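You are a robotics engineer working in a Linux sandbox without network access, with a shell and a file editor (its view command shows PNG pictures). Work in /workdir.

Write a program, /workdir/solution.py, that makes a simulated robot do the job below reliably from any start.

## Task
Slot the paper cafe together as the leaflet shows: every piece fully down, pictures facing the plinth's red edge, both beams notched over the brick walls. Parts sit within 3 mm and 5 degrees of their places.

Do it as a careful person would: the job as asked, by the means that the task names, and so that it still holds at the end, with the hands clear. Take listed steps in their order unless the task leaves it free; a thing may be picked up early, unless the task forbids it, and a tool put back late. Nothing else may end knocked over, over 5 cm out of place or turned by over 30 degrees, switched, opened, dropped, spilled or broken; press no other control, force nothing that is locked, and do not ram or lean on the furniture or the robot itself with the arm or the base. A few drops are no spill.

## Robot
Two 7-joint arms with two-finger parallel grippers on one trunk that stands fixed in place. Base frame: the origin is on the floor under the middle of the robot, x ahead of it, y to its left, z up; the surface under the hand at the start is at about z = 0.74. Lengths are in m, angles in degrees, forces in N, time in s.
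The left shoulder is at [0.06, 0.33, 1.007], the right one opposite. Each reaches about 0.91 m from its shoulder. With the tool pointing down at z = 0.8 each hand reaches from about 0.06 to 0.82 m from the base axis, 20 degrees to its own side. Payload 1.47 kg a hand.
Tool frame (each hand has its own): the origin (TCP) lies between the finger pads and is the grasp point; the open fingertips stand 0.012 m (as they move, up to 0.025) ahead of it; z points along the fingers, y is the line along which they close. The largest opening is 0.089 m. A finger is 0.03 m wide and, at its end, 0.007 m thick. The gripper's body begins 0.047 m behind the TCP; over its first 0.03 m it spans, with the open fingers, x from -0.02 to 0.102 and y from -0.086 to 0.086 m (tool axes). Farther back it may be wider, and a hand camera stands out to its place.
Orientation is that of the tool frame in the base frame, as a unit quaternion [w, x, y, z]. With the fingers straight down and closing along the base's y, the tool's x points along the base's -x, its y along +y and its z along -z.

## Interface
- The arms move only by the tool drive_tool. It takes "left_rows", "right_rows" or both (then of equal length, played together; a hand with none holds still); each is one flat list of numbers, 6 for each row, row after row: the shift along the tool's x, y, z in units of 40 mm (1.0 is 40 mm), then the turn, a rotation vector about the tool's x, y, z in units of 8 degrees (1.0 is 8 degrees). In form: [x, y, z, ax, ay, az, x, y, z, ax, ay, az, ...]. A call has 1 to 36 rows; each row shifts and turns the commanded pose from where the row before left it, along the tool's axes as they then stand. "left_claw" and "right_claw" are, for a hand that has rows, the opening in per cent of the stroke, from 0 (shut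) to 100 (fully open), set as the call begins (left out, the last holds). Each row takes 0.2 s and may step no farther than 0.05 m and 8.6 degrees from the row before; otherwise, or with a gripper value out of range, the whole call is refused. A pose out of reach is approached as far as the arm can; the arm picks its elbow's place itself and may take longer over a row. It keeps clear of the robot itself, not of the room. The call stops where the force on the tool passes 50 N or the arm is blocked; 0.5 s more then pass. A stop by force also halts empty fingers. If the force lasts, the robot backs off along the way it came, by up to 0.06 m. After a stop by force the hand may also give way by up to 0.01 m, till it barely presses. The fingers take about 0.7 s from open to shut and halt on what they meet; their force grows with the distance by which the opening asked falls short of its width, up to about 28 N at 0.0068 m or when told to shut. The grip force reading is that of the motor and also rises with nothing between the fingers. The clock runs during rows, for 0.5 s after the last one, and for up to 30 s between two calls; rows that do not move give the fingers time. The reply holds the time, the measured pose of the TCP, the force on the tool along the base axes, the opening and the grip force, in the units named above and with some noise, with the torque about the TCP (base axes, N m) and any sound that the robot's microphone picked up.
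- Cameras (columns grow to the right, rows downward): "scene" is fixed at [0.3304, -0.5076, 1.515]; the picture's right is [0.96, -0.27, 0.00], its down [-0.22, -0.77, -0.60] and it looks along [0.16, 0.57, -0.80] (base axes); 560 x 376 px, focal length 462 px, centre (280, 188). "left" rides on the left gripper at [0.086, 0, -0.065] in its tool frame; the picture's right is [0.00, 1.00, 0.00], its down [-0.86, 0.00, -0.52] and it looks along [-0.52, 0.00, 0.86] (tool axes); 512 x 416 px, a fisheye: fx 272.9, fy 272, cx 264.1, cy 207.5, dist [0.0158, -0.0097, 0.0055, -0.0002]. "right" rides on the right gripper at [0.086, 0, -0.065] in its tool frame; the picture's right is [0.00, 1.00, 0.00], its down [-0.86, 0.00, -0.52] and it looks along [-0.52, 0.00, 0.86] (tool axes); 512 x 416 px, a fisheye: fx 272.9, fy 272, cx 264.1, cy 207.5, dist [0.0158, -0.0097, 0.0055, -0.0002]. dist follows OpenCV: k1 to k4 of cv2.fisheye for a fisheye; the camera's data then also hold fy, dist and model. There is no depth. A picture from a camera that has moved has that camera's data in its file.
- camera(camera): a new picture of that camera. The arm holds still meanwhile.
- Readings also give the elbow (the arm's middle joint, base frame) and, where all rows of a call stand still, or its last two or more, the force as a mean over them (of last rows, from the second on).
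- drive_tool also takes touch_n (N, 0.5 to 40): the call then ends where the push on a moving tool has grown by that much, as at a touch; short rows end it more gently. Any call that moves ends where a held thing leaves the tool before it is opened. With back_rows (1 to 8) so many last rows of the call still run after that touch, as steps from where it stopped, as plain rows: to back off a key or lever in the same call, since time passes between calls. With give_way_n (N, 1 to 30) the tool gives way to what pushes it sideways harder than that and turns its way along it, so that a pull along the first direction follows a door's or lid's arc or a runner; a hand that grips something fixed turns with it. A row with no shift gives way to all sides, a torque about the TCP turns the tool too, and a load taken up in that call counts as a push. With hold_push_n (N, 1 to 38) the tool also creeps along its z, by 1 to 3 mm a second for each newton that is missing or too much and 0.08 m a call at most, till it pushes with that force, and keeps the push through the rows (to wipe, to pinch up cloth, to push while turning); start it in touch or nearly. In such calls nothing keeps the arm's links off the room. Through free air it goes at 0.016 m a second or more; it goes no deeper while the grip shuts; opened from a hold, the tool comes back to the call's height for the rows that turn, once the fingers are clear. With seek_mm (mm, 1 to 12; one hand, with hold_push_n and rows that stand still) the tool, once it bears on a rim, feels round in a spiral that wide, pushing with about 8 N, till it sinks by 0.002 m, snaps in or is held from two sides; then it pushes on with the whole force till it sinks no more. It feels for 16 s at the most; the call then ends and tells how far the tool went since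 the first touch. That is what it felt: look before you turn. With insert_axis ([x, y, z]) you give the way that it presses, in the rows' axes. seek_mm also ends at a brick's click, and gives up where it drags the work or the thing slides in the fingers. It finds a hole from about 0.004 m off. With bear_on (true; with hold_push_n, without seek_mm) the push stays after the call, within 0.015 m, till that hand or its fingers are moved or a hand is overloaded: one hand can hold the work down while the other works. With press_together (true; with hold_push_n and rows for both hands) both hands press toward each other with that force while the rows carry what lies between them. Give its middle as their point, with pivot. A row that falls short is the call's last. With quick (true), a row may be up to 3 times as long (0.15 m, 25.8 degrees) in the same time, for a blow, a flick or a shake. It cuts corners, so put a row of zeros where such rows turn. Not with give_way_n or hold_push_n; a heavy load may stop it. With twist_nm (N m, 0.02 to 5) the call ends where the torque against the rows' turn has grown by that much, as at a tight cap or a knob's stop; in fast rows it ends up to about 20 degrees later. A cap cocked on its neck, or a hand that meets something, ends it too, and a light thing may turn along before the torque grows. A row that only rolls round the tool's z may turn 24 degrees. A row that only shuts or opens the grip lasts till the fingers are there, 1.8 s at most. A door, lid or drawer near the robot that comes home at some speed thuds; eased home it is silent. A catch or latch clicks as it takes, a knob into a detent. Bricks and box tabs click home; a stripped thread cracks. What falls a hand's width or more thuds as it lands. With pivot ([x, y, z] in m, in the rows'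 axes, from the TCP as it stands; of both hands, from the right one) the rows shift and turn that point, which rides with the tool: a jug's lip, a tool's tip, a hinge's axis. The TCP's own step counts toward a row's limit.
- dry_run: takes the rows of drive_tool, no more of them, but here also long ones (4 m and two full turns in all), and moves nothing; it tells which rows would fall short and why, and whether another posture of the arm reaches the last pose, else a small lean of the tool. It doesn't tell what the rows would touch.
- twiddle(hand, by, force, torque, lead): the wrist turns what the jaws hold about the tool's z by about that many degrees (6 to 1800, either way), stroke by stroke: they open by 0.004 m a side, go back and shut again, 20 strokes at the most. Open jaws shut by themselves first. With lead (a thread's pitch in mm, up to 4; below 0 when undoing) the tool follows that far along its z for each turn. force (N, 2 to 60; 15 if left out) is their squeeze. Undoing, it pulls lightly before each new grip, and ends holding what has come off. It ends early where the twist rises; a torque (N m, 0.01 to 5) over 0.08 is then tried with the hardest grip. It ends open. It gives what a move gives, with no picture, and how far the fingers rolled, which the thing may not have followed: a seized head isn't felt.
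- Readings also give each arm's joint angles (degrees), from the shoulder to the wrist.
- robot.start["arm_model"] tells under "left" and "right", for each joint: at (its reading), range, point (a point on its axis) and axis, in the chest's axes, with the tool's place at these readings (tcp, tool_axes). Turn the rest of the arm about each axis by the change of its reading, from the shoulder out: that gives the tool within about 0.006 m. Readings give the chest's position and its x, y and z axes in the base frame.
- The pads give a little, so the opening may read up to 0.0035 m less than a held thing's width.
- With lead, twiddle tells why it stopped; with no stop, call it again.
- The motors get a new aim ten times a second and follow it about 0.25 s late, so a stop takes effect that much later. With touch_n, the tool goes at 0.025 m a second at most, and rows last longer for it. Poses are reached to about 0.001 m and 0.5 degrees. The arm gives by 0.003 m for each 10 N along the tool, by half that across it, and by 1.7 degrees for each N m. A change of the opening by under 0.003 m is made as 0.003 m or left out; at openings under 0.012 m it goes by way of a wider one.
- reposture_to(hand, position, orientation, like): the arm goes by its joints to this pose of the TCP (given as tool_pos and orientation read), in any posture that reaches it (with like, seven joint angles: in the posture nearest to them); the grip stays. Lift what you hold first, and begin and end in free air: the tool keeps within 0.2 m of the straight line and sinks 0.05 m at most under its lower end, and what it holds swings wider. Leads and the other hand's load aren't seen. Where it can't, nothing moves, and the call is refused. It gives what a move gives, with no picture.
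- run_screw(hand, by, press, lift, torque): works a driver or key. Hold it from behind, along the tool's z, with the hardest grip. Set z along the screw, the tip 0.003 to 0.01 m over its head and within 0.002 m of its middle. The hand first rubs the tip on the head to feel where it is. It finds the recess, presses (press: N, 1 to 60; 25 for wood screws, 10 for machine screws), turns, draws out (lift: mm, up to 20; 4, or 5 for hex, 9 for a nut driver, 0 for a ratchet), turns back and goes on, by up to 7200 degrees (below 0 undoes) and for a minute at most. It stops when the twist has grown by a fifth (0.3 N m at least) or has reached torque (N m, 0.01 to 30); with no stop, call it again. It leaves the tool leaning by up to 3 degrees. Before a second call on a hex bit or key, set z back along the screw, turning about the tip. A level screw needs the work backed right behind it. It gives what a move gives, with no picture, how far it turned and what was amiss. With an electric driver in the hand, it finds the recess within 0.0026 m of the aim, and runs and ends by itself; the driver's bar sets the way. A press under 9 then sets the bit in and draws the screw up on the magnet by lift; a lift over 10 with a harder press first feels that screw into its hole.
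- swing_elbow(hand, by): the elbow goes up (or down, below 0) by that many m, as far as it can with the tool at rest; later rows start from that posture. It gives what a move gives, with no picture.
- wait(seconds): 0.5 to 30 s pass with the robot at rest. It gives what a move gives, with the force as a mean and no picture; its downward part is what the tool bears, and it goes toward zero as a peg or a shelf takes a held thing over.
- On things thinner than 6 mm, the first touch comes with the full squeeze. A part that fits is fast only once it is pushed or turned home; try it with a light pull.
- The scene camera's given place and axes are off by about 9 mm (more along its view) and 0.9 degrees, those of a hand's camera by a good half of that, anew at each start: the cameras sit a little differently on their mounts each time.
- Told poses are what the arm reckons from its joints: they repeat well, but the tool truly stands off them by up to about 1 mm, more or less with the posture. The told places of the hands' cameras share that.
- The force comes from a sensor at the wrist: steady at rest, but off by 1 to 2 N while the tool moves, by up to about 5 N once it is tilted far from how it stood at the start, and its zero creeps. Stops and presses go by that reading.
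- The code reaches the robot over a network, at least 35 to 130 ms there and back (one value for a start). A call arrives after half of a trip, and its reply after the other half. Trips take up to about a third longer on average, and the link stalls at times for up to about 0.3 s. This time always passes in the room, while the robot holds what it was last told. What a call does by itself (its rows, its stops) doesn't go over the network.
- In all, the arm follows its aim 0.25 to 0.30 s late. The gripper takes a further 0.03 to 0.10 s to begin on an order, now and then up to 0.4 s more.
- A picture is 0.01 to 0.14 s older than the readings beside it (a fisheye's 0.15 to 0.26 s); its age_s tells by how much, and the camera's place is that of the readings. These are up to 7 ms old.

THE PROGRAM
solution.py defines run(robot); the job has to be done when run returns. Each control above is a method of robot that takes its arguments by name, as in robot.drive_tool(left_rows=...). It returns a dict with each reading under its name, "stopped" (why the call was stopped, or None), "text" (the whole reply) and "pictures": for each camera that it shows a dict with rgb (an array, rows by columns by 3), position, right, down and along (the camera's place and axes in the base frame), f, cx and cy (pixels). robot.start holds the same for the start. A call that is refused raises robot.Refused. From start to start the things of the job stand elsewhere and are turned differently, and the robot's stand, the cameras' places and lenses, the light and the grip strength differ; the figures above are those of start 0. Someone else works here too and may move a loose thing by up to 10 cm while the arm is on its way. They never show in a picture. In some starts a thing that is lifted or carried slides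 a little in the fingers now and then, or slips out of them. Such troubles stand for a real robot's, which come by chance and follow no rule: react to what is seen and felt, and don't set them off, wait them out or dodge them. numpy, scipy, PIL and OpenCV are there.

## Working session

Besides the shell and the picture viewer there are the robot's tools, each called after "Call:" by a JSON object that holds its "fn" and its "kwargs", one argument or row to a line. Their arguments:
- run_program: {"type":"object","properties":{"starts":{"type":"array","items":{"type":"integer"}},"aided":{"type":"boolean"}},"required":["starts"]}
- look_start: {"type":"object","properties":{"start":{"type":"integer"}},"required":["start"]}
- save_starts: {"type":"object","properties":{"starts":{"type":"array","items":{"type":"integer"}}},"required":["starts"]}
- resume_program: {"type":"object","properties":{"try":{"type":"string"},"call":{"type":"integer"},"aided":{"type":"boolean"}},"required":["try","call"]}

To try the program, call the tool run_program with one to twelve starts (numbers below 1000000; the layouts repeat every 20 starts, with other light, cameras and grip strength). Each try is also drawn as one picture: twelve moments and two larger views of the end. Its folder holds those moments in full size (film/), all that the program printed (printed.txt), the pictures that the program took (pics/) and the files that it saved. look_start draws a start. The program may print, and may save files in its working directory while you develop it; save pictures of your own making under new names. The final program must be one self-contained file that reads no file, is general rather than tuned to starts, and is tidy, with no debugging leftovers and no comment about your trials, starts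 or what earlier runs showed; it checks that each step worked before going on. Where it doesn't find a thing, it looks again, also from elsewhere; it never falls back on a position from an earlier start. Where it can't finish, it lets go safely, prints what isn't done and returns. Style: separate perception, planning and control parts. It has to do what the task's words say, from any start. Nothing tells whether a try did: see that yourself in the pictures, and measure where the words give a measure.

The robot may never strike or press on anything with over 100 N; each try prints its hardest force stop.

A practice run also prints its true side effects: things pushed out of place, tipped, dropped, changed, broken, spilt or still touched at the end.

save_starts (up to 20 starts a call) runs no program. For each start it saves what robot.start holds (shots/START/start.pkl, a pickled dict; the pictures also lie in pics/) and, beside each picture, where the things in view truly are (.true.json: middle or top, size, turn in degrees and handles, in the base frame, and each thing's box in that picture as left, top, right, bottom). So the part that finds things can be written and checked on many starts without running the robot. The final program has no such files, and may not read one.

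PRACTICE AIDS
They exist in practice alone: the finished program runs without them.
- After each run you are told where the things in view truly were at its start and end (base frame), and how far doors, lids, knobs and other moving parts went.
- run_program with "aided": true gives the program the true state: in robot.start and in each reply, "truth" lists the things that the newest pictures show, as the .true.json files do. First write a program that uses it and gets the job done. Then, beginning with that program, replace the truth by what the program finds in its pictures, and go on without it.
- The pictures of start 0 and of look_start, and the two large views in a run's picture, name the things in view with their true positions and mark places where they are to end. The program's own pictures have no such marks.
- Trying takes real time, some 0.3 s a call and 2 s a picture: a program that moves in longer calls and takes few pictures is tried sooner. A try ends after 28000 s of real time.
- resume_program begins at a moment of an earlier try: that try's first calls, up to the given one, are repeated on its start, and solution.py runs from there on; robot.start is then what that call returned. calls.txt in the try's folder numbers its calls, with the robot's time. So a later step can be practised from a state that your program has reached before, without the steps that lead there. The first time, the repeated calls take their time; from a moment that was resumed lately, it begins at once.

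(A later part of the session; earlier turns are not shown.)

```bash
cd /workdir; cat src/4_*
```

```text
# ---------------------------------------------------------------------------------------------
# Planning: the robot's shape and reach, paths, viewpoints and grasps
# ---------------------------------------------------------------------------------------------

FULL_GAP, FORWARD_GAP, GRASP_GAP, RELEASE_GAP, PAD = 89, 21, 18, 12, 15.3
UPPER_ARM, FOREARM, WRIST_OFFSET, HAND_LENGTH = 297, 351, 76, 247
SAG, LIFT, HOVER, STANDOFF = 26, 42, 32, 80


def fingertip(gap):
    """How far the fingertips stand ahead of the tool's origin: they swing on an arc as they open."""
    return np.sqrt(50 ** 2 - ((gap - FORWARD_GAP) / 2) ** 2) - 24.8


PALM = [box((-36, 40), (-52, 52), (-155, -47)), box((-58, -30), (-21, 21), (-122, -80)),
        box((74, 114), (-21, 21), (-100, -60)), box((38, 95), (-10, 10), (-132, -88)),
        box((-48, 48), (-48, 48), (-290, -155))]
SLEEVE = [box((-48, 48), (-48, 48), (-FOREARM, 40))]


def finger_solids(sweep=0):
    """The finger on the tool's y side, about the middle of its pad's tip, with the room that it sweeps inwards."""
    return [box((-PAD, PAD), (-sweep, thick), (-back, -front))
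            for thick, front, back in ((7, 0, 12), (12, 12, 42), (20, 42, 47), (31, 47, 54), (47, 54, 85))]


def finger_poses(gap, shut_to):
    """Both fingers at a gap, as far forward as they come while they shut to a smaller one."""
    pose = shift(y=gap / 2, z=fingertip(np.clip(FORWARD_GAP, shut_to, gap)))
    return pose, spin(z=180) @ pose


def hand_solids(gap, shut_to=None):
    shut_to = gap if shut_to is None else shut_to
    finger = finger_solids((gap - shut_to) / 2)
    return [solid for pose in finger_poses(gap, shut_to) for solid in moved(pose, finger)] + PALM


def hand_room(tools, gap, shut_to, obstacles):
    """The room round hands that each have a pose and a gap of their own, up to 4 mm."""
    parts = [(tools @ pose, finger_solids()) for pose in finger_poses(gap, shut_to)] + [(tools, PALM)]
    room = np.full(len(tools), 4.0)
    for poses, solids in parts:
        free = room > 0
        room[free] = np.minimum(room[free], gaps(poses[free], solids, obstacles, 4).min((1, 2), initial=4))
    return room


def forearm(shoulder, tools):
    """The forearm's pose (at the wrist, z away from the raised elbow) and how far the arm is stretched."""
    axis = tools[..., :3, 2]
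    above_hand, elbow = tools[..., :3, 3] - HAND_LENGTH * axis, shoulder + 200 * UP
    for _ in range(2):
        wrist = above_hand - WRIST_OFFSET * unit(across(above_hand - elbow, axis))
        stretch, span = norm(wrist - shoulder, axis=-1, keepdims=True), unit(wrist - shoulder)
        along = np.clip((stretch ** 2 + UPPER_ARM ** 2 - FOREARM ** 2) / (2 * stretch), -UPPER_ARM, UPPER_ARM)
        elbow = shoulder + span * along + unit(across(UP, span)) * np.sqrt(UPPER_ARM ** 2 - along ** 2)
    return frame(wrist, swing_to(UP, unit(wrist - elbow))), stretch[..., 0]


def strain(shoulder, tools, spare=1):
    """How awkward tool poses are for an arm: infinite beyond its limits, less some room to spare."""
    pose, stretch = forearm(shoulder, tools)
    x, y, z = np.moveaxis((pose[..., None, :3, 2] @ tools[..., :3, :3])[..., 0, :], -1, 0)
    roll_room, bend = np.degrees(abs(np.arctan2(y, -x))), np.degrees(np.arccos(np.clip(z, -1, 1)))
    tilt = np.degrees(np.arccos(np.clip(-tools[..., 2, 2], -1, 1)))
    possible = ((stretch < 642 - 8 * spare) & (stretch > 170 + 20 * spare) & (roll_room > 8 + 10 * spare)
                & (bend > 12 + 8 * spare) & (bend < 150 - 10 * spare) & (tilt < 105))
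    crossing = np.maximum(abs(tools[..., 1, 3] - shoulder[1]) - 300, 0)
    cost = (tilt / 45) ** 2 + np.maximum(stretch - 570, 0) / 80 + np.maximum(40 - roll_room, 0) / 50 + crossing / 300
    return np.where(possible, cost, np.inf)


def within_reach(shoulder, tool):
    """The pose, drawn towards the shoulder as far as that is needed."""
    towards = unit(across(shoulder - tool[:3, 3], UP))
    poses = frame(np.arange(0, 200, 8)[:, None] * towards) @ tool
    return poses[np.argmax(forearm(shoulder, poses)[1] < 630)]


def glide(shoulder, waypoints, step, turn):
    """Poses along waypoints, the first left out. The hand never rolls through the stop of its last joint."""
    tools = np.array(waypoints)
    swing = swing_to(-UP, tools[:, :3, 2])
    camera_side = (frame(turn=-swing) @ tools)[:, :2, 0]
    elbow_side = (frame(turn=-swing) @ forearm(shoulder, tools)[0])[:, :2, 2]
    stop = np.degrees(np.arctan2(elbow_side[:, 1], elbow_side[:, 0]))
    yaw = stop + (np.degrees(np.arctan2(-camera_side[:, 1], -camera_side[:, 0])) - stop) % 360
    states, legs = np.column_stack([tools[:, :3, 3], swing, yaw]), []
    for start, end, length in zip(states, states[1:], np.broadcast_to(step, len(states) - 1)):
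        change = end - start
        count = int(max(norm(change[:3]) / length, (norm(change[3:6]) + abs(change[6])) / turn)) + 1
        leg = np.linspace(start, end, count + 1)[1:]
        legs.append(nudge(leg[:, :6]) @ spin(z=leg[:, 6]) @ DOWN)
    return legs


# tool: its pose on the piece as it closes; grip: the same once closed; gap and width: the opening before and
# after; bite: how far the fingers overlap the piece; pitch: how far they turn it; lever: the piece's length
Grasp = namedtuple('Grasp', 'tool grip gap width bite pitch lever cost')


def face_grasps(art, angles, pitches):
    """Grasps by the two faces, from some angles round the outline. Pitched ones scoop under an edge."""
    points, grasps = art.points[::7, :2], []
    for angle in angles:
        inward = -vector(np.sin(np.radians(angle)), np.cos(np.radians(angle)))
        sideways = vector(inward[1], -inward[0])
        deep, wide = points @ inward, (points - points.mean(0) * (0, 1)) @ sideways
        for offset in np.arange(-96, 97, 6 if art.width < 100 else 12):
            band = deep[abs(wide - offset) < PAD - 1]
            if not wide.min() + 4 < offset < wide.max() - 4:
                continue
            spot = inward * band.min() + sideways * (offset + points.mean(0)[1] * sideways[1])
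            edge = frame((*spot, 0), (0, 0, 180 - angle)) @ spin(x=-90)
            for bite, pitch, roll in itertools.product((6, 9, *range(13, 38, 4)), pitches, (0, 180)):
                area = (band < band.min() + bite).sum() * 7 / art.SCALE ** 2
                if area > max(110, 13 * bite) and (not pitch or bite in (6, 9, 13)):
                    slope, lever = np.radians(pitch), deep.max() - band.min()
                    gap = GRASP_GAP + 4 * round(bite * np.tan(abs(slope)) / 4)
                    aside = np.sign(pitch) * (gap - THICKNESS * np.cos(slope)) / 2
                    cost = 10 / np.sqrt(bite) + 25 / np.sqrt(area) + abs(pitch) / 15 + abs(offset) / 25
                    grasps.append((edge, roll, aside, gap, bite, pitch, lever, cost))
    edge, roll, aside, gap, bite, pitch, lever, cost = map(np.array, zip(*grasps))
    rolled, ahead = edge @ spin(z=roll), bite - fingertip(gap)
    return Grasp(rolled @ spin(x=pitch) @ shift(y=aside, z=ahead), rolled @ shift(z=ahead),
                 gap, np.full(len(gap), THICKNESS), bite, pitch, lever, cost)


def edge_grasps(art, count=20000):
    """Pinches across two opposite edges: square to a face, or leaning to reach into tight places."""
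    anchor, (flip, roll) = RANDOM.integers(len(art.outline), size=count), RANDOM.choice((0, 180), (2, count))
    tip, lean, aside, depth = (RANDOM.choice(values, count) for values in (
        (0, 0, 0, 0, 15, -15, 30, -30), (0, 0, 0, 0, 20, -20, 40, -40, 65, -65), range(-12, 13, 4), (1.2, 3.5, 7)))
    heading, face = 5 * np.round(art.outward[anchor] / 5), shift(z=THICKNESS / 2 * np.sign(flip - 90))
    square = face @ frame(art.outline[anchor], vector(0, 0, heading - 90)) @ spin(y=flip)
    tips = square @ spin(x=tip) @ spin(y=lean) @ shift(aside, 0, depth)
    x, y, z = np.moveaxis(carry(np.float32(inv(tips) @ face), np.float32(art.outline)), -1, 0)
    along = carry(np.float32(inv(square)), np.float32(art.outline))[..., 0]
    facing = np.cos(np.radians(art.outward - heading[:, None]))
    covered, nearby, sides = (abs(x) < PAD - 1) & (z < -1), (abs(x) < PAD + 2) & (z < 2), []
    for side in (1, -1):
        outermost = (side * y).max(-1, where=covered, initial=-999)
        touching = covered & (side * y > outermost[:, None] - 0.8) & (side * facing > 0.93)
        touching &= (side * y).max(-1, where=nearby, initial=-999)[:, None] < outermost[:, None] + 1.5
        sides.append([outermost, *(values.max(-1, where=touching, initial=-999) for values in (-z, along, -along))])
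    (high, low), bites, ends, starts = np.moveaxis(sides, 0, 1)
    bite, contact, margin = bites.min(0), ends.min(0) + starts.min(0), RANDOM.choice((2.5, 6), count)
    width = np.clip(high + low + THICKNESS * np.sin(np.radians(abs(tip))), 0, FULL_GAP)
    tool = tips @ shift(0, (high - low) / 2, -fingertip(width)) @ spin(z=roll)
    off_centre = abs(carry(inv(square), art.balance)[:, 0, 0] - (ends.min(0) - starts.min(0)) / 2)
    cost = (3 + 2 / np.sqrt(np.clip(bite, 1, 7)) + 12 / (np.maximum(contact, 0) + 5) + off_centre / 25 + 5 / margin
            + abs(tip) / 20 + abs(lean) / 40)
    grasps = Grasp(tool, tool, np.minimum(width + 2 * margin, FULL_GAP), width, bite, 0 * bite, 0 * bite, cost)
    return pick_out(grasps, (width > 10) & (width < FULL_GAP - 6) & (bite > 1) & (contact > -0.1 * width))


def pick_out(grasps, index):
    return Grasp(*(field[index] for field in grasps))


def batches(costs, size):
    """The indices of the finite costs, cheapest first, some at a time."""
    order = np.argsort(costs)[:np.isfinite(costs).sum()]
    return [order[first:first + size] for first in range(0, len(order), size)]


def approach(tools, grasps):
    """The poses from which a hand closes in on grasps: one well back, one just outside the piece's edge."""
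    entry = tools @ along_piece(grasps, -grasps.bite - 5)
    return entry @ shift(z=-np.maximum(20 - grasps.bite, 7)), entry


def along_piece(grasps, distance):
    """A tool's shift towards the middle of the piece that it is to take."""
    slope = np.radians(grasps.pitch)
    return shift(y=distance * np.sin(slope), z=distance * np.cos(slope))


def scoop(tool, grasp):
    """Tool poses that tip a piece up about its far edge until it lies along the fingers."""
    angles = np.radians(grasp.pitch) * np.array([1, 0.75, 0.5, 0.25, 0])
    y, z = np.sin(angles[0]) - np.sin(angles), np.cos(angles[0]) - np.cos(angles)
    return tool @ shift(y=grasp.lever * y[1:], z=grasp.lever * z[1:])


class Scene:
    """All that is known to stand on the table."""

    def __init__(self):
        self.pieces = cafe_pieces()
        self.kit = kit_solids(self.pieces)
        self.unsurveyed = [box((x - 10, x + 10), (y - half, y + half), (BOARD_TOP, 100)) for x, y, half in RAILS]

    def others(self, but):
        return [piece for piece in self.pieces if piece is not but and piece.pose is not None]

    def missing(self):
        return [piece for piece in self.pieces if piece.pose is None]

    def piece_solids(self, but=None):
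        return [solid for piece in self.others(but) for solid in moved(piece.pose, piece.art.solids)]

    def solids(self, but=None):
        return [TABLE, *self.kit, *self.piece_solids(but)]

    def obstacles(self, but=None):
        return [*self.solids(but), LEAFLET, *self.unsurveyed]

    def drawn(self, but=None):
        return [*self.kit, *(moved(piece.pose, [piece.art.drawn])[0] for piece in self.others(but))]


def load_solids(arm):
    return moved(inv(arm.grip), arm.held.art.solids) if arm.held else []


def arm_solids(shoulder, tool, hand):
    return moved(tool, hand) + moved(forearm(shoulder, tool)[0], SLEEVE)


class Planner:
    """Plans for arms in a scene. It reads the arms' state and moves nothing."""

    def __init__(self, scene):
        self.scene, self.grasp_sets = scene, {}

    def room(self, arm, tools, movers, mind_other=True):
        """For each tool pose, how much room each part has beyond its margin from each obstacle."""
        rooms = [gaps(tools, movers, [*self.scene.obstacles(), *arm.columns], 8) - 5]
        if mind_other:
            other = arm.other
            parts = arm_solids(other.shoulder, other.pose, hand_solids(other.gap) + load_solids(other))
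            rooms += [gaps(tools, movers, parts, 24) - 20, gaps(forearm(arm.shoulder, tools)[0], SLEEVE, parts, 24) - 20]
        return np.concatenate([room.reshape(len(tools), -1) for room in rooms], 1)

    def routes(self, arm, goal, gap):
        """Free ways to a goal, the lowest first. A carried piece is given room to sag in the fingers."""
        start, load = arm.pose, load_solids(arm)
        sagged = [solid for part in (0.5, 1) for solid in moved(frame(-start[2, :3] * SAG * part), load)]
        movers = hand_solids(max(gap, arm.gap), min(gap, arm.gap)) + load + sagged
        if self.room(arm, goal[None], hand_solids(gap) + load).min() < -19:
            return
        allowed = np.minimum(self.room(arm, np.array([start, goal]), movers).min(0), 0) - 0.5
        for way in self.ways(arm, start, goal):
            way = [pose for before, pose in zip([start, *way], way) if pose is goal or sum(apart(before, pose)) > 1]
            tools = np.concatenate(glide(arm.shoulder, [start, *way], 8, 4))
            if np.isfinite(strain(arm.shoulder, tools[2:], 0)).all() and (self.room(arm, tools, movers) > allowed).all():
                yield way

    @staticmethod
    def ways(arm, start, goal):
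        def lifted(pose, height):
            return within_reach(arm.shoulder, shift(z=max(height - pose[2, 3], 0)) @ pose)

        yield [goal]
        for rise in (0, 15, 35, 60, 90, 130):
            height = max(start[2, 3], goal[2, 3]) + rise
            first, last = lifted(start, height), lifted(goal, height)
            low = lifted(start, start[2, 3] + 12)
            for lane in goal[0, 3] + np.array([0, -20, 20, -45, 45] if arm.held else []):
                entry = frame((lane - goal[0, 3], start[1, 3] - goal[1, 3], 0)) @ last
                yield [first, within_reach(arm.shoulder, entry), shift(x=lane - goal[0, 3]) @ last, last, goal]
            yield [first, last, goal]
            yield [low, first, last, goal]
        yield [lifted(start, 200), arm.home, lifted(goal, 200), goal]

    def viewpoints(self, arm, points, faces, distance, gap, near=None, earlier=(), but=None):
        """Tool poses from which the arm's camera sees the points, and the plinth if it can; the best first.
        Faces are the directions that the points are best seen from; earlier cameras are kept away from."""
        count, middle, near = 8000, points.mean(0), arm.pose if near is None else near
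        turns = frame(turn=RANDOM.normal(size=(count, 3)) * (22, 22, 0)) @ spin(z=RANDOM.uniform(0, 360, count))
        sight = unit(vector(*RANDOM.uniform(-0.5, 0.5, (2, count)), 1)) * RANDOM.uniform(*distance, (count, 1))
        tools = turns @ DOWN
        tools[:, :3, 3] = middle - (tools @ arm.mount @ frame(sight))[:, :3, 3]
        tools[0] = arm.pose
        cameras = (tools @ arm.mount)[:, :3, 3]
        bearing, away = unit(cameras - middle), norm(cameras - middle, axis=-1)
        quality = ((1 + (bearing @ np.transpose(faces)).max(-1)) / 2) ** 3 * np.minimum(distance[0] / away, 1)
        for camera in earlier:
            quality *= np.minimum(norm(bearing - unit(camera - middle), axis=-1) / 0.8, 1)
        travel, turn = apart(near, tools)
        cost = 0.12 * strain(arm.shoulder, tools) + travel / 2000 + turn / 1200
        roomy, free = moved(np.eye(4), hand_solids(gap, 0) + load_solids(arm), 5), []
        for batch in batches(cost - quality, 400):
            free += list(batch[self.room(arm, tools[batch], roomy).min(-1) > 0])
            if len(free) > 150:
                break
        if not free:
            return []
        tools, hand = tools[free], hand_solids(gap) + load_solids(arm)
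        blocking = self.scene.solids(but) + moved(arm.other.pose, hand_solids(arm.other.gap), 2)
        corners = vector(*combinations(range(-3, 5), range(-5, 6, 2)), 0.1) * SQUARE
        seen, chequer = (visible(arm.mount, tools, spots, hand, blocking) for spots in (points, corners))
        share = seen.mean(-1) / max(seen.mean(-1).max(), 0.05)
        chequer &= unit(cameras[free, None] - corners)[..., 2] > 0.45
        bonus = np.minimum(chequer.sum(-1) / 16, 1) * (0.3 if norm(middle[:2]) < 130 else 0.1)
        return tools[np.argsort(cost[free] - quality[free] * share ** 2 - bonus)][:20]

    def grasps_of(self, art):
        """The grasps that can seat a cutout, and all those that can pick it up."""
        if art not in self.grasp_sets:
            sets = [face_grasps(art, range(0, 360, 15), (0, 15, -15, 28, -28, 38, -38, 48, -48)), edge_grasps(art)]
            every = Grasp(*map(np.concatenate, zip(*sets)))
            self.grasp_sets[art] = tuple(pick_out(grasps, gaps(grasps.grip, PALM, art.solids, 5).min((1, 2)) > 4)
                                         for grasps in (face_grasps(art, (0, 10, -10, 20, -20, 30, -30), [0]), every))
        return self.grasp_sets[art]

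    def seating(self, arm, piece, grips, margin=1.5):
        """For each grip: the cost of seating the piece with it (infinite if that can't be done), and the seat."""
        costs = np.full((len(piece.seats), len(grips)), np.inf)
        for cost, seat in zip(costs, piece.seats):
            tools = seat @ grips
            high = shift(z=piece.depth + HOVER) @ tools
            cost[:] = np.maximum(strain(arm.shoulder, tools), strain(arm.shoulder, high))
            cost += 1.5 * (seat is not piece.seat and not piece.art.tab)
            cost += np.where((abs(grips[:, 2, 1]) > 0.99) & (grips[:, 1, 2] < -0.7), 0, np.inf)
            cost += np.maximum(abs((grips @ shift(z=12))[:, 0, 3]) - max(piece.art.tab / 2, 12), 0) / 8
            index = np.nonzero(np.isfinite(cost))[0]
            for pose in (tools, tools @ shift(z=-25), high):
                if len(index):
                    room = gaps(pose[index], hand_solids(RELEASE_GAP), self.scene.obstacles(piece), 4).min((1, 2))
                    cost[index] += np.where(room > margin, (4 - room) / 8, np.inf)
        return costs.min(0), np.array(piece.seats)[costs.argmin(0)]

    def reaching(self, arm, piece, pose, grasps):
        """For each grasp: the cost of taking the piece at a pose with it, infinite if the hand doesn't fit."""
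        tools, obstacles = pose @ grasps.tool, self.scene.obstacles(piece)
        (before, entry), after = approach(tools, grasps), shift(z=LIFT) @ tools
        cost = np.max([strain(arm.shoulder, poses) for poses in (tools, before, after)], 0)
        for poses, gap in ((tools, grasps.gap), (tools, grasps.width), (entry, grasps.gap), (before, grasps.gap),
                           (before @ shift(z=-STANDOFF / 2), grasps.gap), (after, grasps.width)):
            free = np.isfinite(cost)
            room = hand_room(poses[free], gap[free], grasps.width[free], obstacles)
            cost[free] += np.where(room > 0.2, (4 - room) / 8, np.inf)
        return cost

    def takeovers(self, taker, piece, grip, width):
        """The seating grasps that leave the giver's hand room, the best first."""
        grasps = self.grasps_of(piece.art)[0]
        giver = moved(grip, hand_solids(min(width + 12, FULL_GAP), width))
        room = np.min([gaps(tools, hand_solids(GRASP_GAP + 6, THICKNESS), giver, 6).min((1, 2))
                       for tools in grasps.tool @ shift(z=np.linspace(-STANDOFF, 0, 5))[:, None]], 0)
        grasps = pick_out(grasps, room > 3)
        cost = grasps.cost + self.seating(taker, piece, grasps.grip)[0] if len(grasps.cost) else grasps.cost
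        return pick_out(grasps._replace(cost=cost), np.argsort(cost)[:np.isfinite(cost).sum()])

    def grasp(self, arms, piece):
        """The best arm and grasp for a piece: one that can seat it, else one to hand it over from."""
        options = []
        for direct, grasps in zip((True, False), self.grasps_of(piece.art)):
            for arm in arms:
                options += itertools.islice(self.grasp_options(arm, piece, grasps, direct), 12)
            if options and min(option[0] for option in options) < 9:
                break
        return min(options, key=lambda option: option[0])[1:] if options else None

    def grasp_options(self, arm, piece, grasps, direct):
        """Possible grasps with their costs, roughly the best first. Those like one that has failed cost more."""
        tools = piece.pose @ grasps.tool
        own_cost, effort = grasps.cost.copy(), strain(arm.shoulder, tools)
        for failed in piece.failed_grasps:
            distance, angle = apart(failed, tools)
            own_cost += 3 * np.exp(-distance / 25 - angle / 30)
        for index in batches(own_cost + effort, 600):
            batch = pick_out(grasps, index)
            cost = own_cost[index] + effort[index] + self.reaching(arm, piece, piece.pose, batch)
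            batch, cost = pick_out(batch, np.isfinite(cost)), cost[np.isfinite(cost)]
            seating, seats = self.seating(arm, piece, batch.grip)
            seating += apart(piece.pose @ batch.grip, seats @ batch.grip)[1] / 400
            for i in np.argsort(cost + (seating if direct else np.minimum(seating, 8)))[:12]:
                grasp = pick_out(batch, i)
                if not direct and not arm.other.held:
                    onward = self.takeovers(arm.other, piece, grasp.grip, grasp.width).cost
                    seating[i] = min(seating[i], 2 + onward.min(initial=np.inf))
                if np.isfinite(seating[i]):
                    yield cost[i] + seating[i], arm, grasp

    def drags(self, arm, piece, count=4000):
        """Ways to slide a lying piece along under the shut fingertips: the tool's first poses and the piece's moves."""
        points, obstacles = carry(piece.pose, piece.art.rough.points), self.scene.obstacles(piece)
        spots = points[RANDOM.integers(len(points), size=count)]
        tools = frame(spots, vector(0, 0, RANDOM.uniform(0, 360, count))) @ DOWN
        x, y, z = np.moveaxis(carry(inv(tools), points), -1, 0)
        beneath = (abs(x) < PAD) & (abs(y) < 7)
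        tools = tools @ shift(z=z.min(-1, where=beneath, initial=0) - THICKNESS / 2 - fingertip(0))
        steps = COMPASS[RANDOM.integers(len(COMPASS), size=count)] * RANDOM.uniform(6, 70, (count, 1))
        turns = vector(0, 0, RANDOM.choice((0, 0, 15, -15, 35, -35), count))
        cost = (tools[:, 2, 3] - points[:, 2].min()) / 6 + norm(spots - points.mean(0), axis=-1) / 25
        cost += 60 / (beneath.mean(-1) * len(piece.art.points) / piece.art.SCALE ** 2)
        rim = carry(piece.pose, piece.art.rim)
        least = np.minimum(distance_to(obstacles, rim), 1.5) - 1
        for part in np.linspace(0, 1, 8):
            moves = frame(spots + part * steps, part * turns) @ frame(-spots)
            free = np.isfinite(cost)
            fits = hand_room(moves[free] @ tools[free], 0, 0, obstacles) > 0.5
            fits &= (distance_to(obstacles, carry(moves[free], rim)) > least).all(-1)
            cost[free] += np.where(fits, strain(arm.shoulder, moves[free] @ tools[free]) / 8, np.inf)
        best = np.argsort(cost)[:min(np.isfinite(cost).sum(), 60)]
        return zip(cost[best], tools[best], moves[best])

    def drag(self, arms, piece):
        """The arm, and its first and last pose, for a drag to where the piece can be picked up, or else far."""
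        grasps, options = self.grasps_of(piece.art)[1], []
        normal, rim = piece.pose[:3, 2] * np.sign(piece.pose[2, 2]), carry(piece.pose, piece.art.rim)
        foot = rim[rim[:, 2].argmin()]
        flat = frame(foot, swing_to(normal, UP)) @ frame(-foot) @ piece.pose
        for arm in arms:
            handy = pick_out(grasps, np.argsort(grasps.cost + 3 * strain(arm.shoulder, flat @ grasps.tool))[:1500:5])
            for cost, tool, move in self.drags(arm, piece):
                falls = distance_to(self.scene.solids(piece), carry(move @ flat, piece.art.rim)).min() > 0
                taking = self.reaching(arm, piece, move @ (flat if falls else piece.pose), handy) + handy.cost
                length = apart(tool, move @ tool)[0]
                options.append((cost + min(taking.min() + length / 40, 25 - length / 20), arm, tool, move @ tool))
        return min(options, key=lambda option: option[0])[1:] if options else None

    def meetings(self, giver, taker):
        """Pairs of tool poses at which one hand can take a piece over from the other, the best first."""
        count, piece = 12000, giver.held
        grasps = self.takeovers(taker, piece, giver.grip, giver.gap)
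        if not len(grasps.cost):
            return
        grasps = pick_out(grasps, np.minimum(RANDOM.geometric(0.12, count), len(grasps.cost)) - 1)
        between = (giver.shoulder + taker.shoulder) / 2 * (1, 1, 0)
        middles = between + RANDOM.uniform((270, -130, 60), (480, 130, 220), (count, 3))
        poses = frame(middles, Rotation.random(count, RANDOM).as_rotvec(degrees=True)) @ inv(piece.art.centre)
        gives, takes = poses @ giver.grip, poses @ grasps.tool
        spread = (forearm(giver.shoulder, gives)[0] - forearm(taker.shoulder, takes)[0])[:, 1, 3] * giver.side
        cost = grasps.cost + np.maximum(250 - spread, 0) / 60 + middles[:, 2] / 150
        for arm, tools in ((giver, gives), (taker, takes)):
            cost += np.maximum(strain(arm.shoulder, tools, 2.5), strain(arm.shoulder, tools @ shift(z=-STANDOFF), 1))
        cost += apart(giver.pose, gives)[1] / 200
        for i in np.argsort(cost)[:min(np.isfinite(cost).sum(), 150)]:
            holding, taking = hand_solids(giver.gap) + load_solids(giver), hand_solids(GRASP_GAP + 6)
            if (self.room(giver, gives[i, None], moved(np.eye(4), holding, 20), False).min() > 0
                    and self.room(taker, takes[i, None], moved(np.eye(4), taking, 15), False).min() > 0
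                    and gaps(np.eye(4)[None], arm_solids(giver.shoulder, gives[i], PALM[-1:]),
                             arm_solids(taker.shoulder, takes[i], PALM[-1:])).min() > 35):
                yield gives[i], takes[i]


def resting_places(arm):
    """Tool poses that hold the arm's load just over the strips between the rails, the nearest first."""
    rim = carry(arm.load, arm.held.art.rim)
    spots = vector(*combinations((-78, -8, 75), (-270, -220, -170, 170, 220, 270)), 15)
    offsets = spots - (*rim.mean(0)[:2], rim[:, 2].min())
    return frame(offsets[np.argsort(norm(offsets, axis=-1))]) @ arm.pose


def visible(mount, tools, points, hand, blocking):
    """Which points the camera on a hand sees from each tool pose."""
    x, y, z = np.moveaxis(carry(inv(tools @ mount), points), -1, 0)
    seen = (np.hypot(x, y) < 1.15 * z) & (abs(y) < 0.8 * z)
    for solids, origins, spots in ((hand, mount[:3, 3], carry(inv(tools), points)),
                                   (blocking, (tools @ mount)[:, None, :3, 3], points)):
        rays, distance = unit(spots - origins), norm(spots - origins, axis=-1)
        for solid in solids:
            seen &= strike(solid, origins, rays)[0] > distance - 2
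    return seen


def next_poke(misses):
    """Where (along and across a slot) to try next: the spot most likely to fit, given where it didn't."""
    play, spots = np.array([1.3, 0.4]), vector(*combinations(np.arange(-2, 2.1, 0.25), np.arange(-4, 4.1, 0.4)))
    odds = np.exp(-0.5 * norm(spots / (0.65, 1.5), axis=-1) ** 2)

    def fits(at):
        return np.prod(1 / (1 + np.exp((abs(spots - at) - 1) / 0.2)), -1)

    for miss in misses:
        odds *= 1 - 0.9 * fits(miss / play)
    return max(spots, key=lambda spot: odds @ fits(spot)) * play
```

```bash
cd /workdir; cat src/5_*
```

```text
# ---------------------------------------------------------------------------------------------
# Control: one arm's moves, each checked against its readings
# ---------------------------------------------------------------------------------------------

CLEAR_HEIGHT = 230
POSTURE = [0, -30, 0, 135, 0, 70, -130]


class Setback(Exception):
    """A step did not work. What is known of the scene has been updated, and the job can go on."""


class Shortfall(Setback):
    """An arm met nothing, but did not get where it was sent."""


class Brush(Setback):
    """Empty fingers lost touch with something, which the robot takes for a dropped load."""


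class Arm:
    """An arm with its hand and camera. Poses are in the kit's frame, as this arm's own camera finds it."""

    def __init__(self, robot, name, readings):
        self.robot, self.name, self.readings = robot, name, readings
        self.side = 1 if name == 'left' else -1
        self.other, self.held, self.grip, self.width = None, None, None, 0
        self.kit, self.chest = np.eye(4), frame(np.multiply(readings['chest position'], 1000))
        self.mount = inv(self.measured()) @ View(robot.start['pictures'][name]).told
        self.take_bearings()

    def read(self, key):
        return np.array(self.readings[f'{self.name}_{key}'], float)

    def measured(self):
        turn = Rotation.from_quat(np.roll(self.read('orientation'), -1)).as_rotvec(degrees=True)
        return frame(1000 * self.read('tool_pos'), turn)

    def take_bearings(self):
        """Rows count from the commanded pose, which isn't told: aim is an estimate of it, doubt its variance."""
        self.aim, self.doubt = self.measured(), 1.0

    @property
    def pose(self):
        return inv(self.kit) @ self.measured()

    @property
    def gap(self):
        return 1000 * float(self.read('finger_gap'))

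    @property
    def load(self):
        """The pose of the piece in the hand."""
        return self.pose @ inv(self.grip)

    @property
    def shoulder(self):
        return (inv(self.kit) @ self.chest @ shift(60, 330 * self.side))[:3, 3]

    @property
    def home(self):
        return inv(self.kit) @ self.chest @ frame((310, 370 * self.side, 30), (0, 0, 30 * self.side)) @ DOWN

    @property
    def columns(self):
        return moved(inv(self.kit) @ self.chest, [box((-20, 140), (250 * side, 410 * side), (-300, 100)) for side in (1, -1)])

    def rows(self, waypoints, step, turn=8.3, pause=1):
        at, rows = inv(self.kit) @ self.aim, []
        for leg in glide(self.shoulder, [at, *waypoints], step, turn):
            steps = six_of(inv(np.concatenate([at[None], leg[:-1]])) @ leg) / (40, 40, 40, 8, 8, 8)
            rows, at = [*rows, *steps, *np.zeros((pause, 6))], leg[-1]
        return rows

    def can_follow(self, waypoints):
        try:
            reply = self.robot.dry_run(**{f'{self.name}_rows': np.ravel(self.rows(waypoints, 150, 40, 0)).tolist()})
        except self.robot.Refused:
            return False
        return 'fall short' not in reply['text']

    def play(self, rows, gap=None, touch=None, push=None):
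        """Plays rows. Returns whether they ended at a touch; raises Setback at any other stop that matters."""
        claw = None if gap is None else min(100 * gap / FULL_GAP, 100)
        options = {f'{self.name}_claw': claw, 'touch_n': touch, 'hold_push_n': push}
        options = {name: value for name, value in options.items() if value is not None}
        for first in range(0, len(rows), 36):
            options[f'{self.name}_rows'] = np.ravel(rows[first:first + 36]).tolist()
            self.readings.update(self.robot.drive_tool(**options))
            stopped = self.readings['stopped'] or ''
            if stopped or push:
                self.take_bearings()
            if self.held and (self.gap < max(1.2, self.width - 6) or 'left the tool' in stopped):
                self.take_bearings()
                self.held.lose(self.load)
                self.held = None
                raise Setback('it slipped out of the fingers')
            if 'left the tool' in stopped:
                raise Brush(f'the {self.name} fingers brushed something')
            if stopped and not (touch and 'was asked' in stopped):
                raise Setback(f'the {self.name} arm was stopped: {stopped}')
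            if stopped:
                return True
        return False

    def drive(self, waypoints, step=45, gap=None, touch=None, pressing=False):
        """Goes through waypoints and makes sure that it has arrived. Returns whether it stopped at a touch."""
        if self.play(self.rows(waypoints, step, pause=0 if touch else 1), gap, touch):
            return True
        goal, before = self.kit @ waypoints[-1], self.aim
        distance, angle = apart(goal, self.measured())
        self.aim = goal
        if distance > (8 if pressing else 3) or angle > 3:
            self.take_bearings()
            raise Shortfall(f'the {self.name} arm fell short of its goal')
        if not pressing:
            self.doubt += (apart(before, goal)[0] / 150) ** 2
            trust = self.doubt / (self.doubt + 1)
            self.aim = goal @ nudge(trust * six_of(inv(goal) @ self.measured()))
            self.doubt *= 1 - trust
        return False

    def step_by(self, offset, step, **options):
        return self.drive([frame(offset) @ inv(self.kit) @ self.aim], step, **options)

    def set_gap(self, gap):
        try:
            self.play(np.zeros((4, 6)), gap)
        except Brush:
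            self.play(np.zeros((3, 6)), gap)

    def close_in(self, tool, grasp):
        """Brings the open fingers round a piece, gently. Returns whether they got there."""
        if grasp.width > THICKNESS:
            return self.feel_down(tool, grasp)
        if grasp.pitch:
            return self.scoop_up(tool, grasp)
        return not self.drive([tool], 5, touch=6) or apart(tool, self.pose)[0] < max(2, grasp.bite / 3)

    def feel_down(self, tool, grasp):
        """Sets the fingertips beside a flat piece, so that they just skim what it lies on as they shut."""
        advance = fingertip(max(grasp.width, min(grasp.gap, FORWARD_GAP))) - fingertip(grasp.gap)
        path = tool @ shift(z=np.array([-5, advance + 3]))
        if self.drive(list(path), (4, 1.3), touch=4, pressing=True) and advance > 1.2:
            self.step_by((0.7 - advance) * tool[:3, 2], 2, pressing=True)
        return (inv(tool) @ self.pose)[2, 3] > -grasp.bite - 1.5

    def drag(self, first, last):
        """Sets the shut fingertips on a piece and slides it along under a light push."""
        if self.drive([first @ shift(z=-5), first @ shift(z=5)], (5, 1.3), touch=3, pressing=True):
            self.play(self.rows([last @ inv(first) @ self.pose], 2.5, 2), push=3)
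        self.step_by((0, 0, HOVER), 10)

    def scoop_up(self, tool, grasp):
        """Slides one finger under an edge, clamps the edge, and tips the piece up until it lies along the fingers."""
        entry = approach(tool, grasp)[1]
        if self.drive([entry], 2, touch=4, pressing=True):
            if apart(entry, self.pose)[0] > 4:
                return False
            self.step_by(-tool[:3, 2], 2, pressing=True)
        self.drive([self.pose @ along_piece(grasp, grasp.bite + 8)], 2, touch=4, pressing=True)
        self.set_gap(0)
        if self.gap < 1.8:
            return False
        self.drive(list(scoop(self.pose, grasp)), 6)
        return True

    def close_on(self, piece, grip, width):
        self.set_gap(0)
        if not max(1.8, width - 6) < self.gap < 1.06 * width + 2:
            return False
        self.held, self.grip, self.width, piece.pose = piece, grip, self.gap, None
        return True

    def release(self, gap):
        self.held = None
        self.set_gap(gap)

    def wound_up(self):
        return (abs(self.read('joint angles') - POSTURE)[[0, 2, 4]] > 50).any()

    def rise(self):
        """Goes straight up until it is clear of all that stands on the table."""
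        self.play(self.rows([shift(z=max(CLEAR_HEIGHT - self.pose[2, 3], 0)) @ self.pose], 15))
        self.take_bearings()
        if self.pose[2, 3] < CLEAR_HEIGHT - 40:
            raise Setback(f'the {self.name} arm cannot rise')

    def unfold(self):
        """Goes home by its joints, into the elbow-up posture that the planner assumes."""
        home = self.kit @ self.home
        self.readings.update(self.robot.reposture_to(
            hand=self.name, position=(home[:3, 3] / 1000).tolist(), like=POSTURE,
            orientation=np.roll(Rotation.from_matrix(home[:3, :3]).as_quat(), 1).tolist()))
        self.take_bearings()

    def view(self):
        view = View(self.robot.camera(camera=self.name)['pictures'][self.name])
        view.pose = self.pose @ self.mount
        return view

    def lower(self, seat, path, step, touch):
        """Takes the held piece through poses relative to its seat, until it touches. Returns where its foot is."""
        self.drive(list(seat @ np.array(path) @ self.grip), step, touch=touch, pressing=True)
        return (inv(seat) @ self.load)[:3, 3]

    def insert(self, seat):
        """Feels the held piece's tab into its slot. Returns whether it has gone down."""
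        misses = []
        for _ in range(5):
            along, over = next_poke(misses)
            above, inside, beyond = shift(along, np.array([TAB_DEPTH + 4, 6, -5]), over)
            if misses:
                self.drive([seat @ above @ self.grip], 10)
            foot = self.lower(seat, [above, inside, beyond], (5, 1.3, 2), 4.5)
            if 2 < foot[1] < TAB_DEPTH - 3:
                foot = self.lower(seat, [beyond], 1.3, 7)
            if foot[1] < 4.5:
                return foot[1] > -3.5
            misses.append(foot[[0, 2]])
        return False

    def straddle(self, seat, tops):
        """Notches the held beam over two walls whose tops stand off along it. The first wall is caught with the
        beam tilted and drawn into line with the second; then both are stood upright. Returns whether it is down."""
        (first, second), tilt = tops, spin(z=-3)
        path = [shift(first, 2 * NOTCH_DEPTH + 7) @ tilt, shift(first, 8.5) @ tilt, shift(second, 8.5) @ tilt,
                shift(second, 4), shift(0, 3), shift(0, -5)]
        foot = self.lower(seat, path, (5, 2, 2, 1.3, 1.5, 1.5), 3.5)
        if 2 < foot[1] < 4.5 or abs(foot[0]) > 1 and foot[1] < 4.5:
            foot = self.lower(seat, [shift(0, foot[1]), path[-1]], 1.3, 6)
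        return -3.5 < foot[1] < 4.5
```

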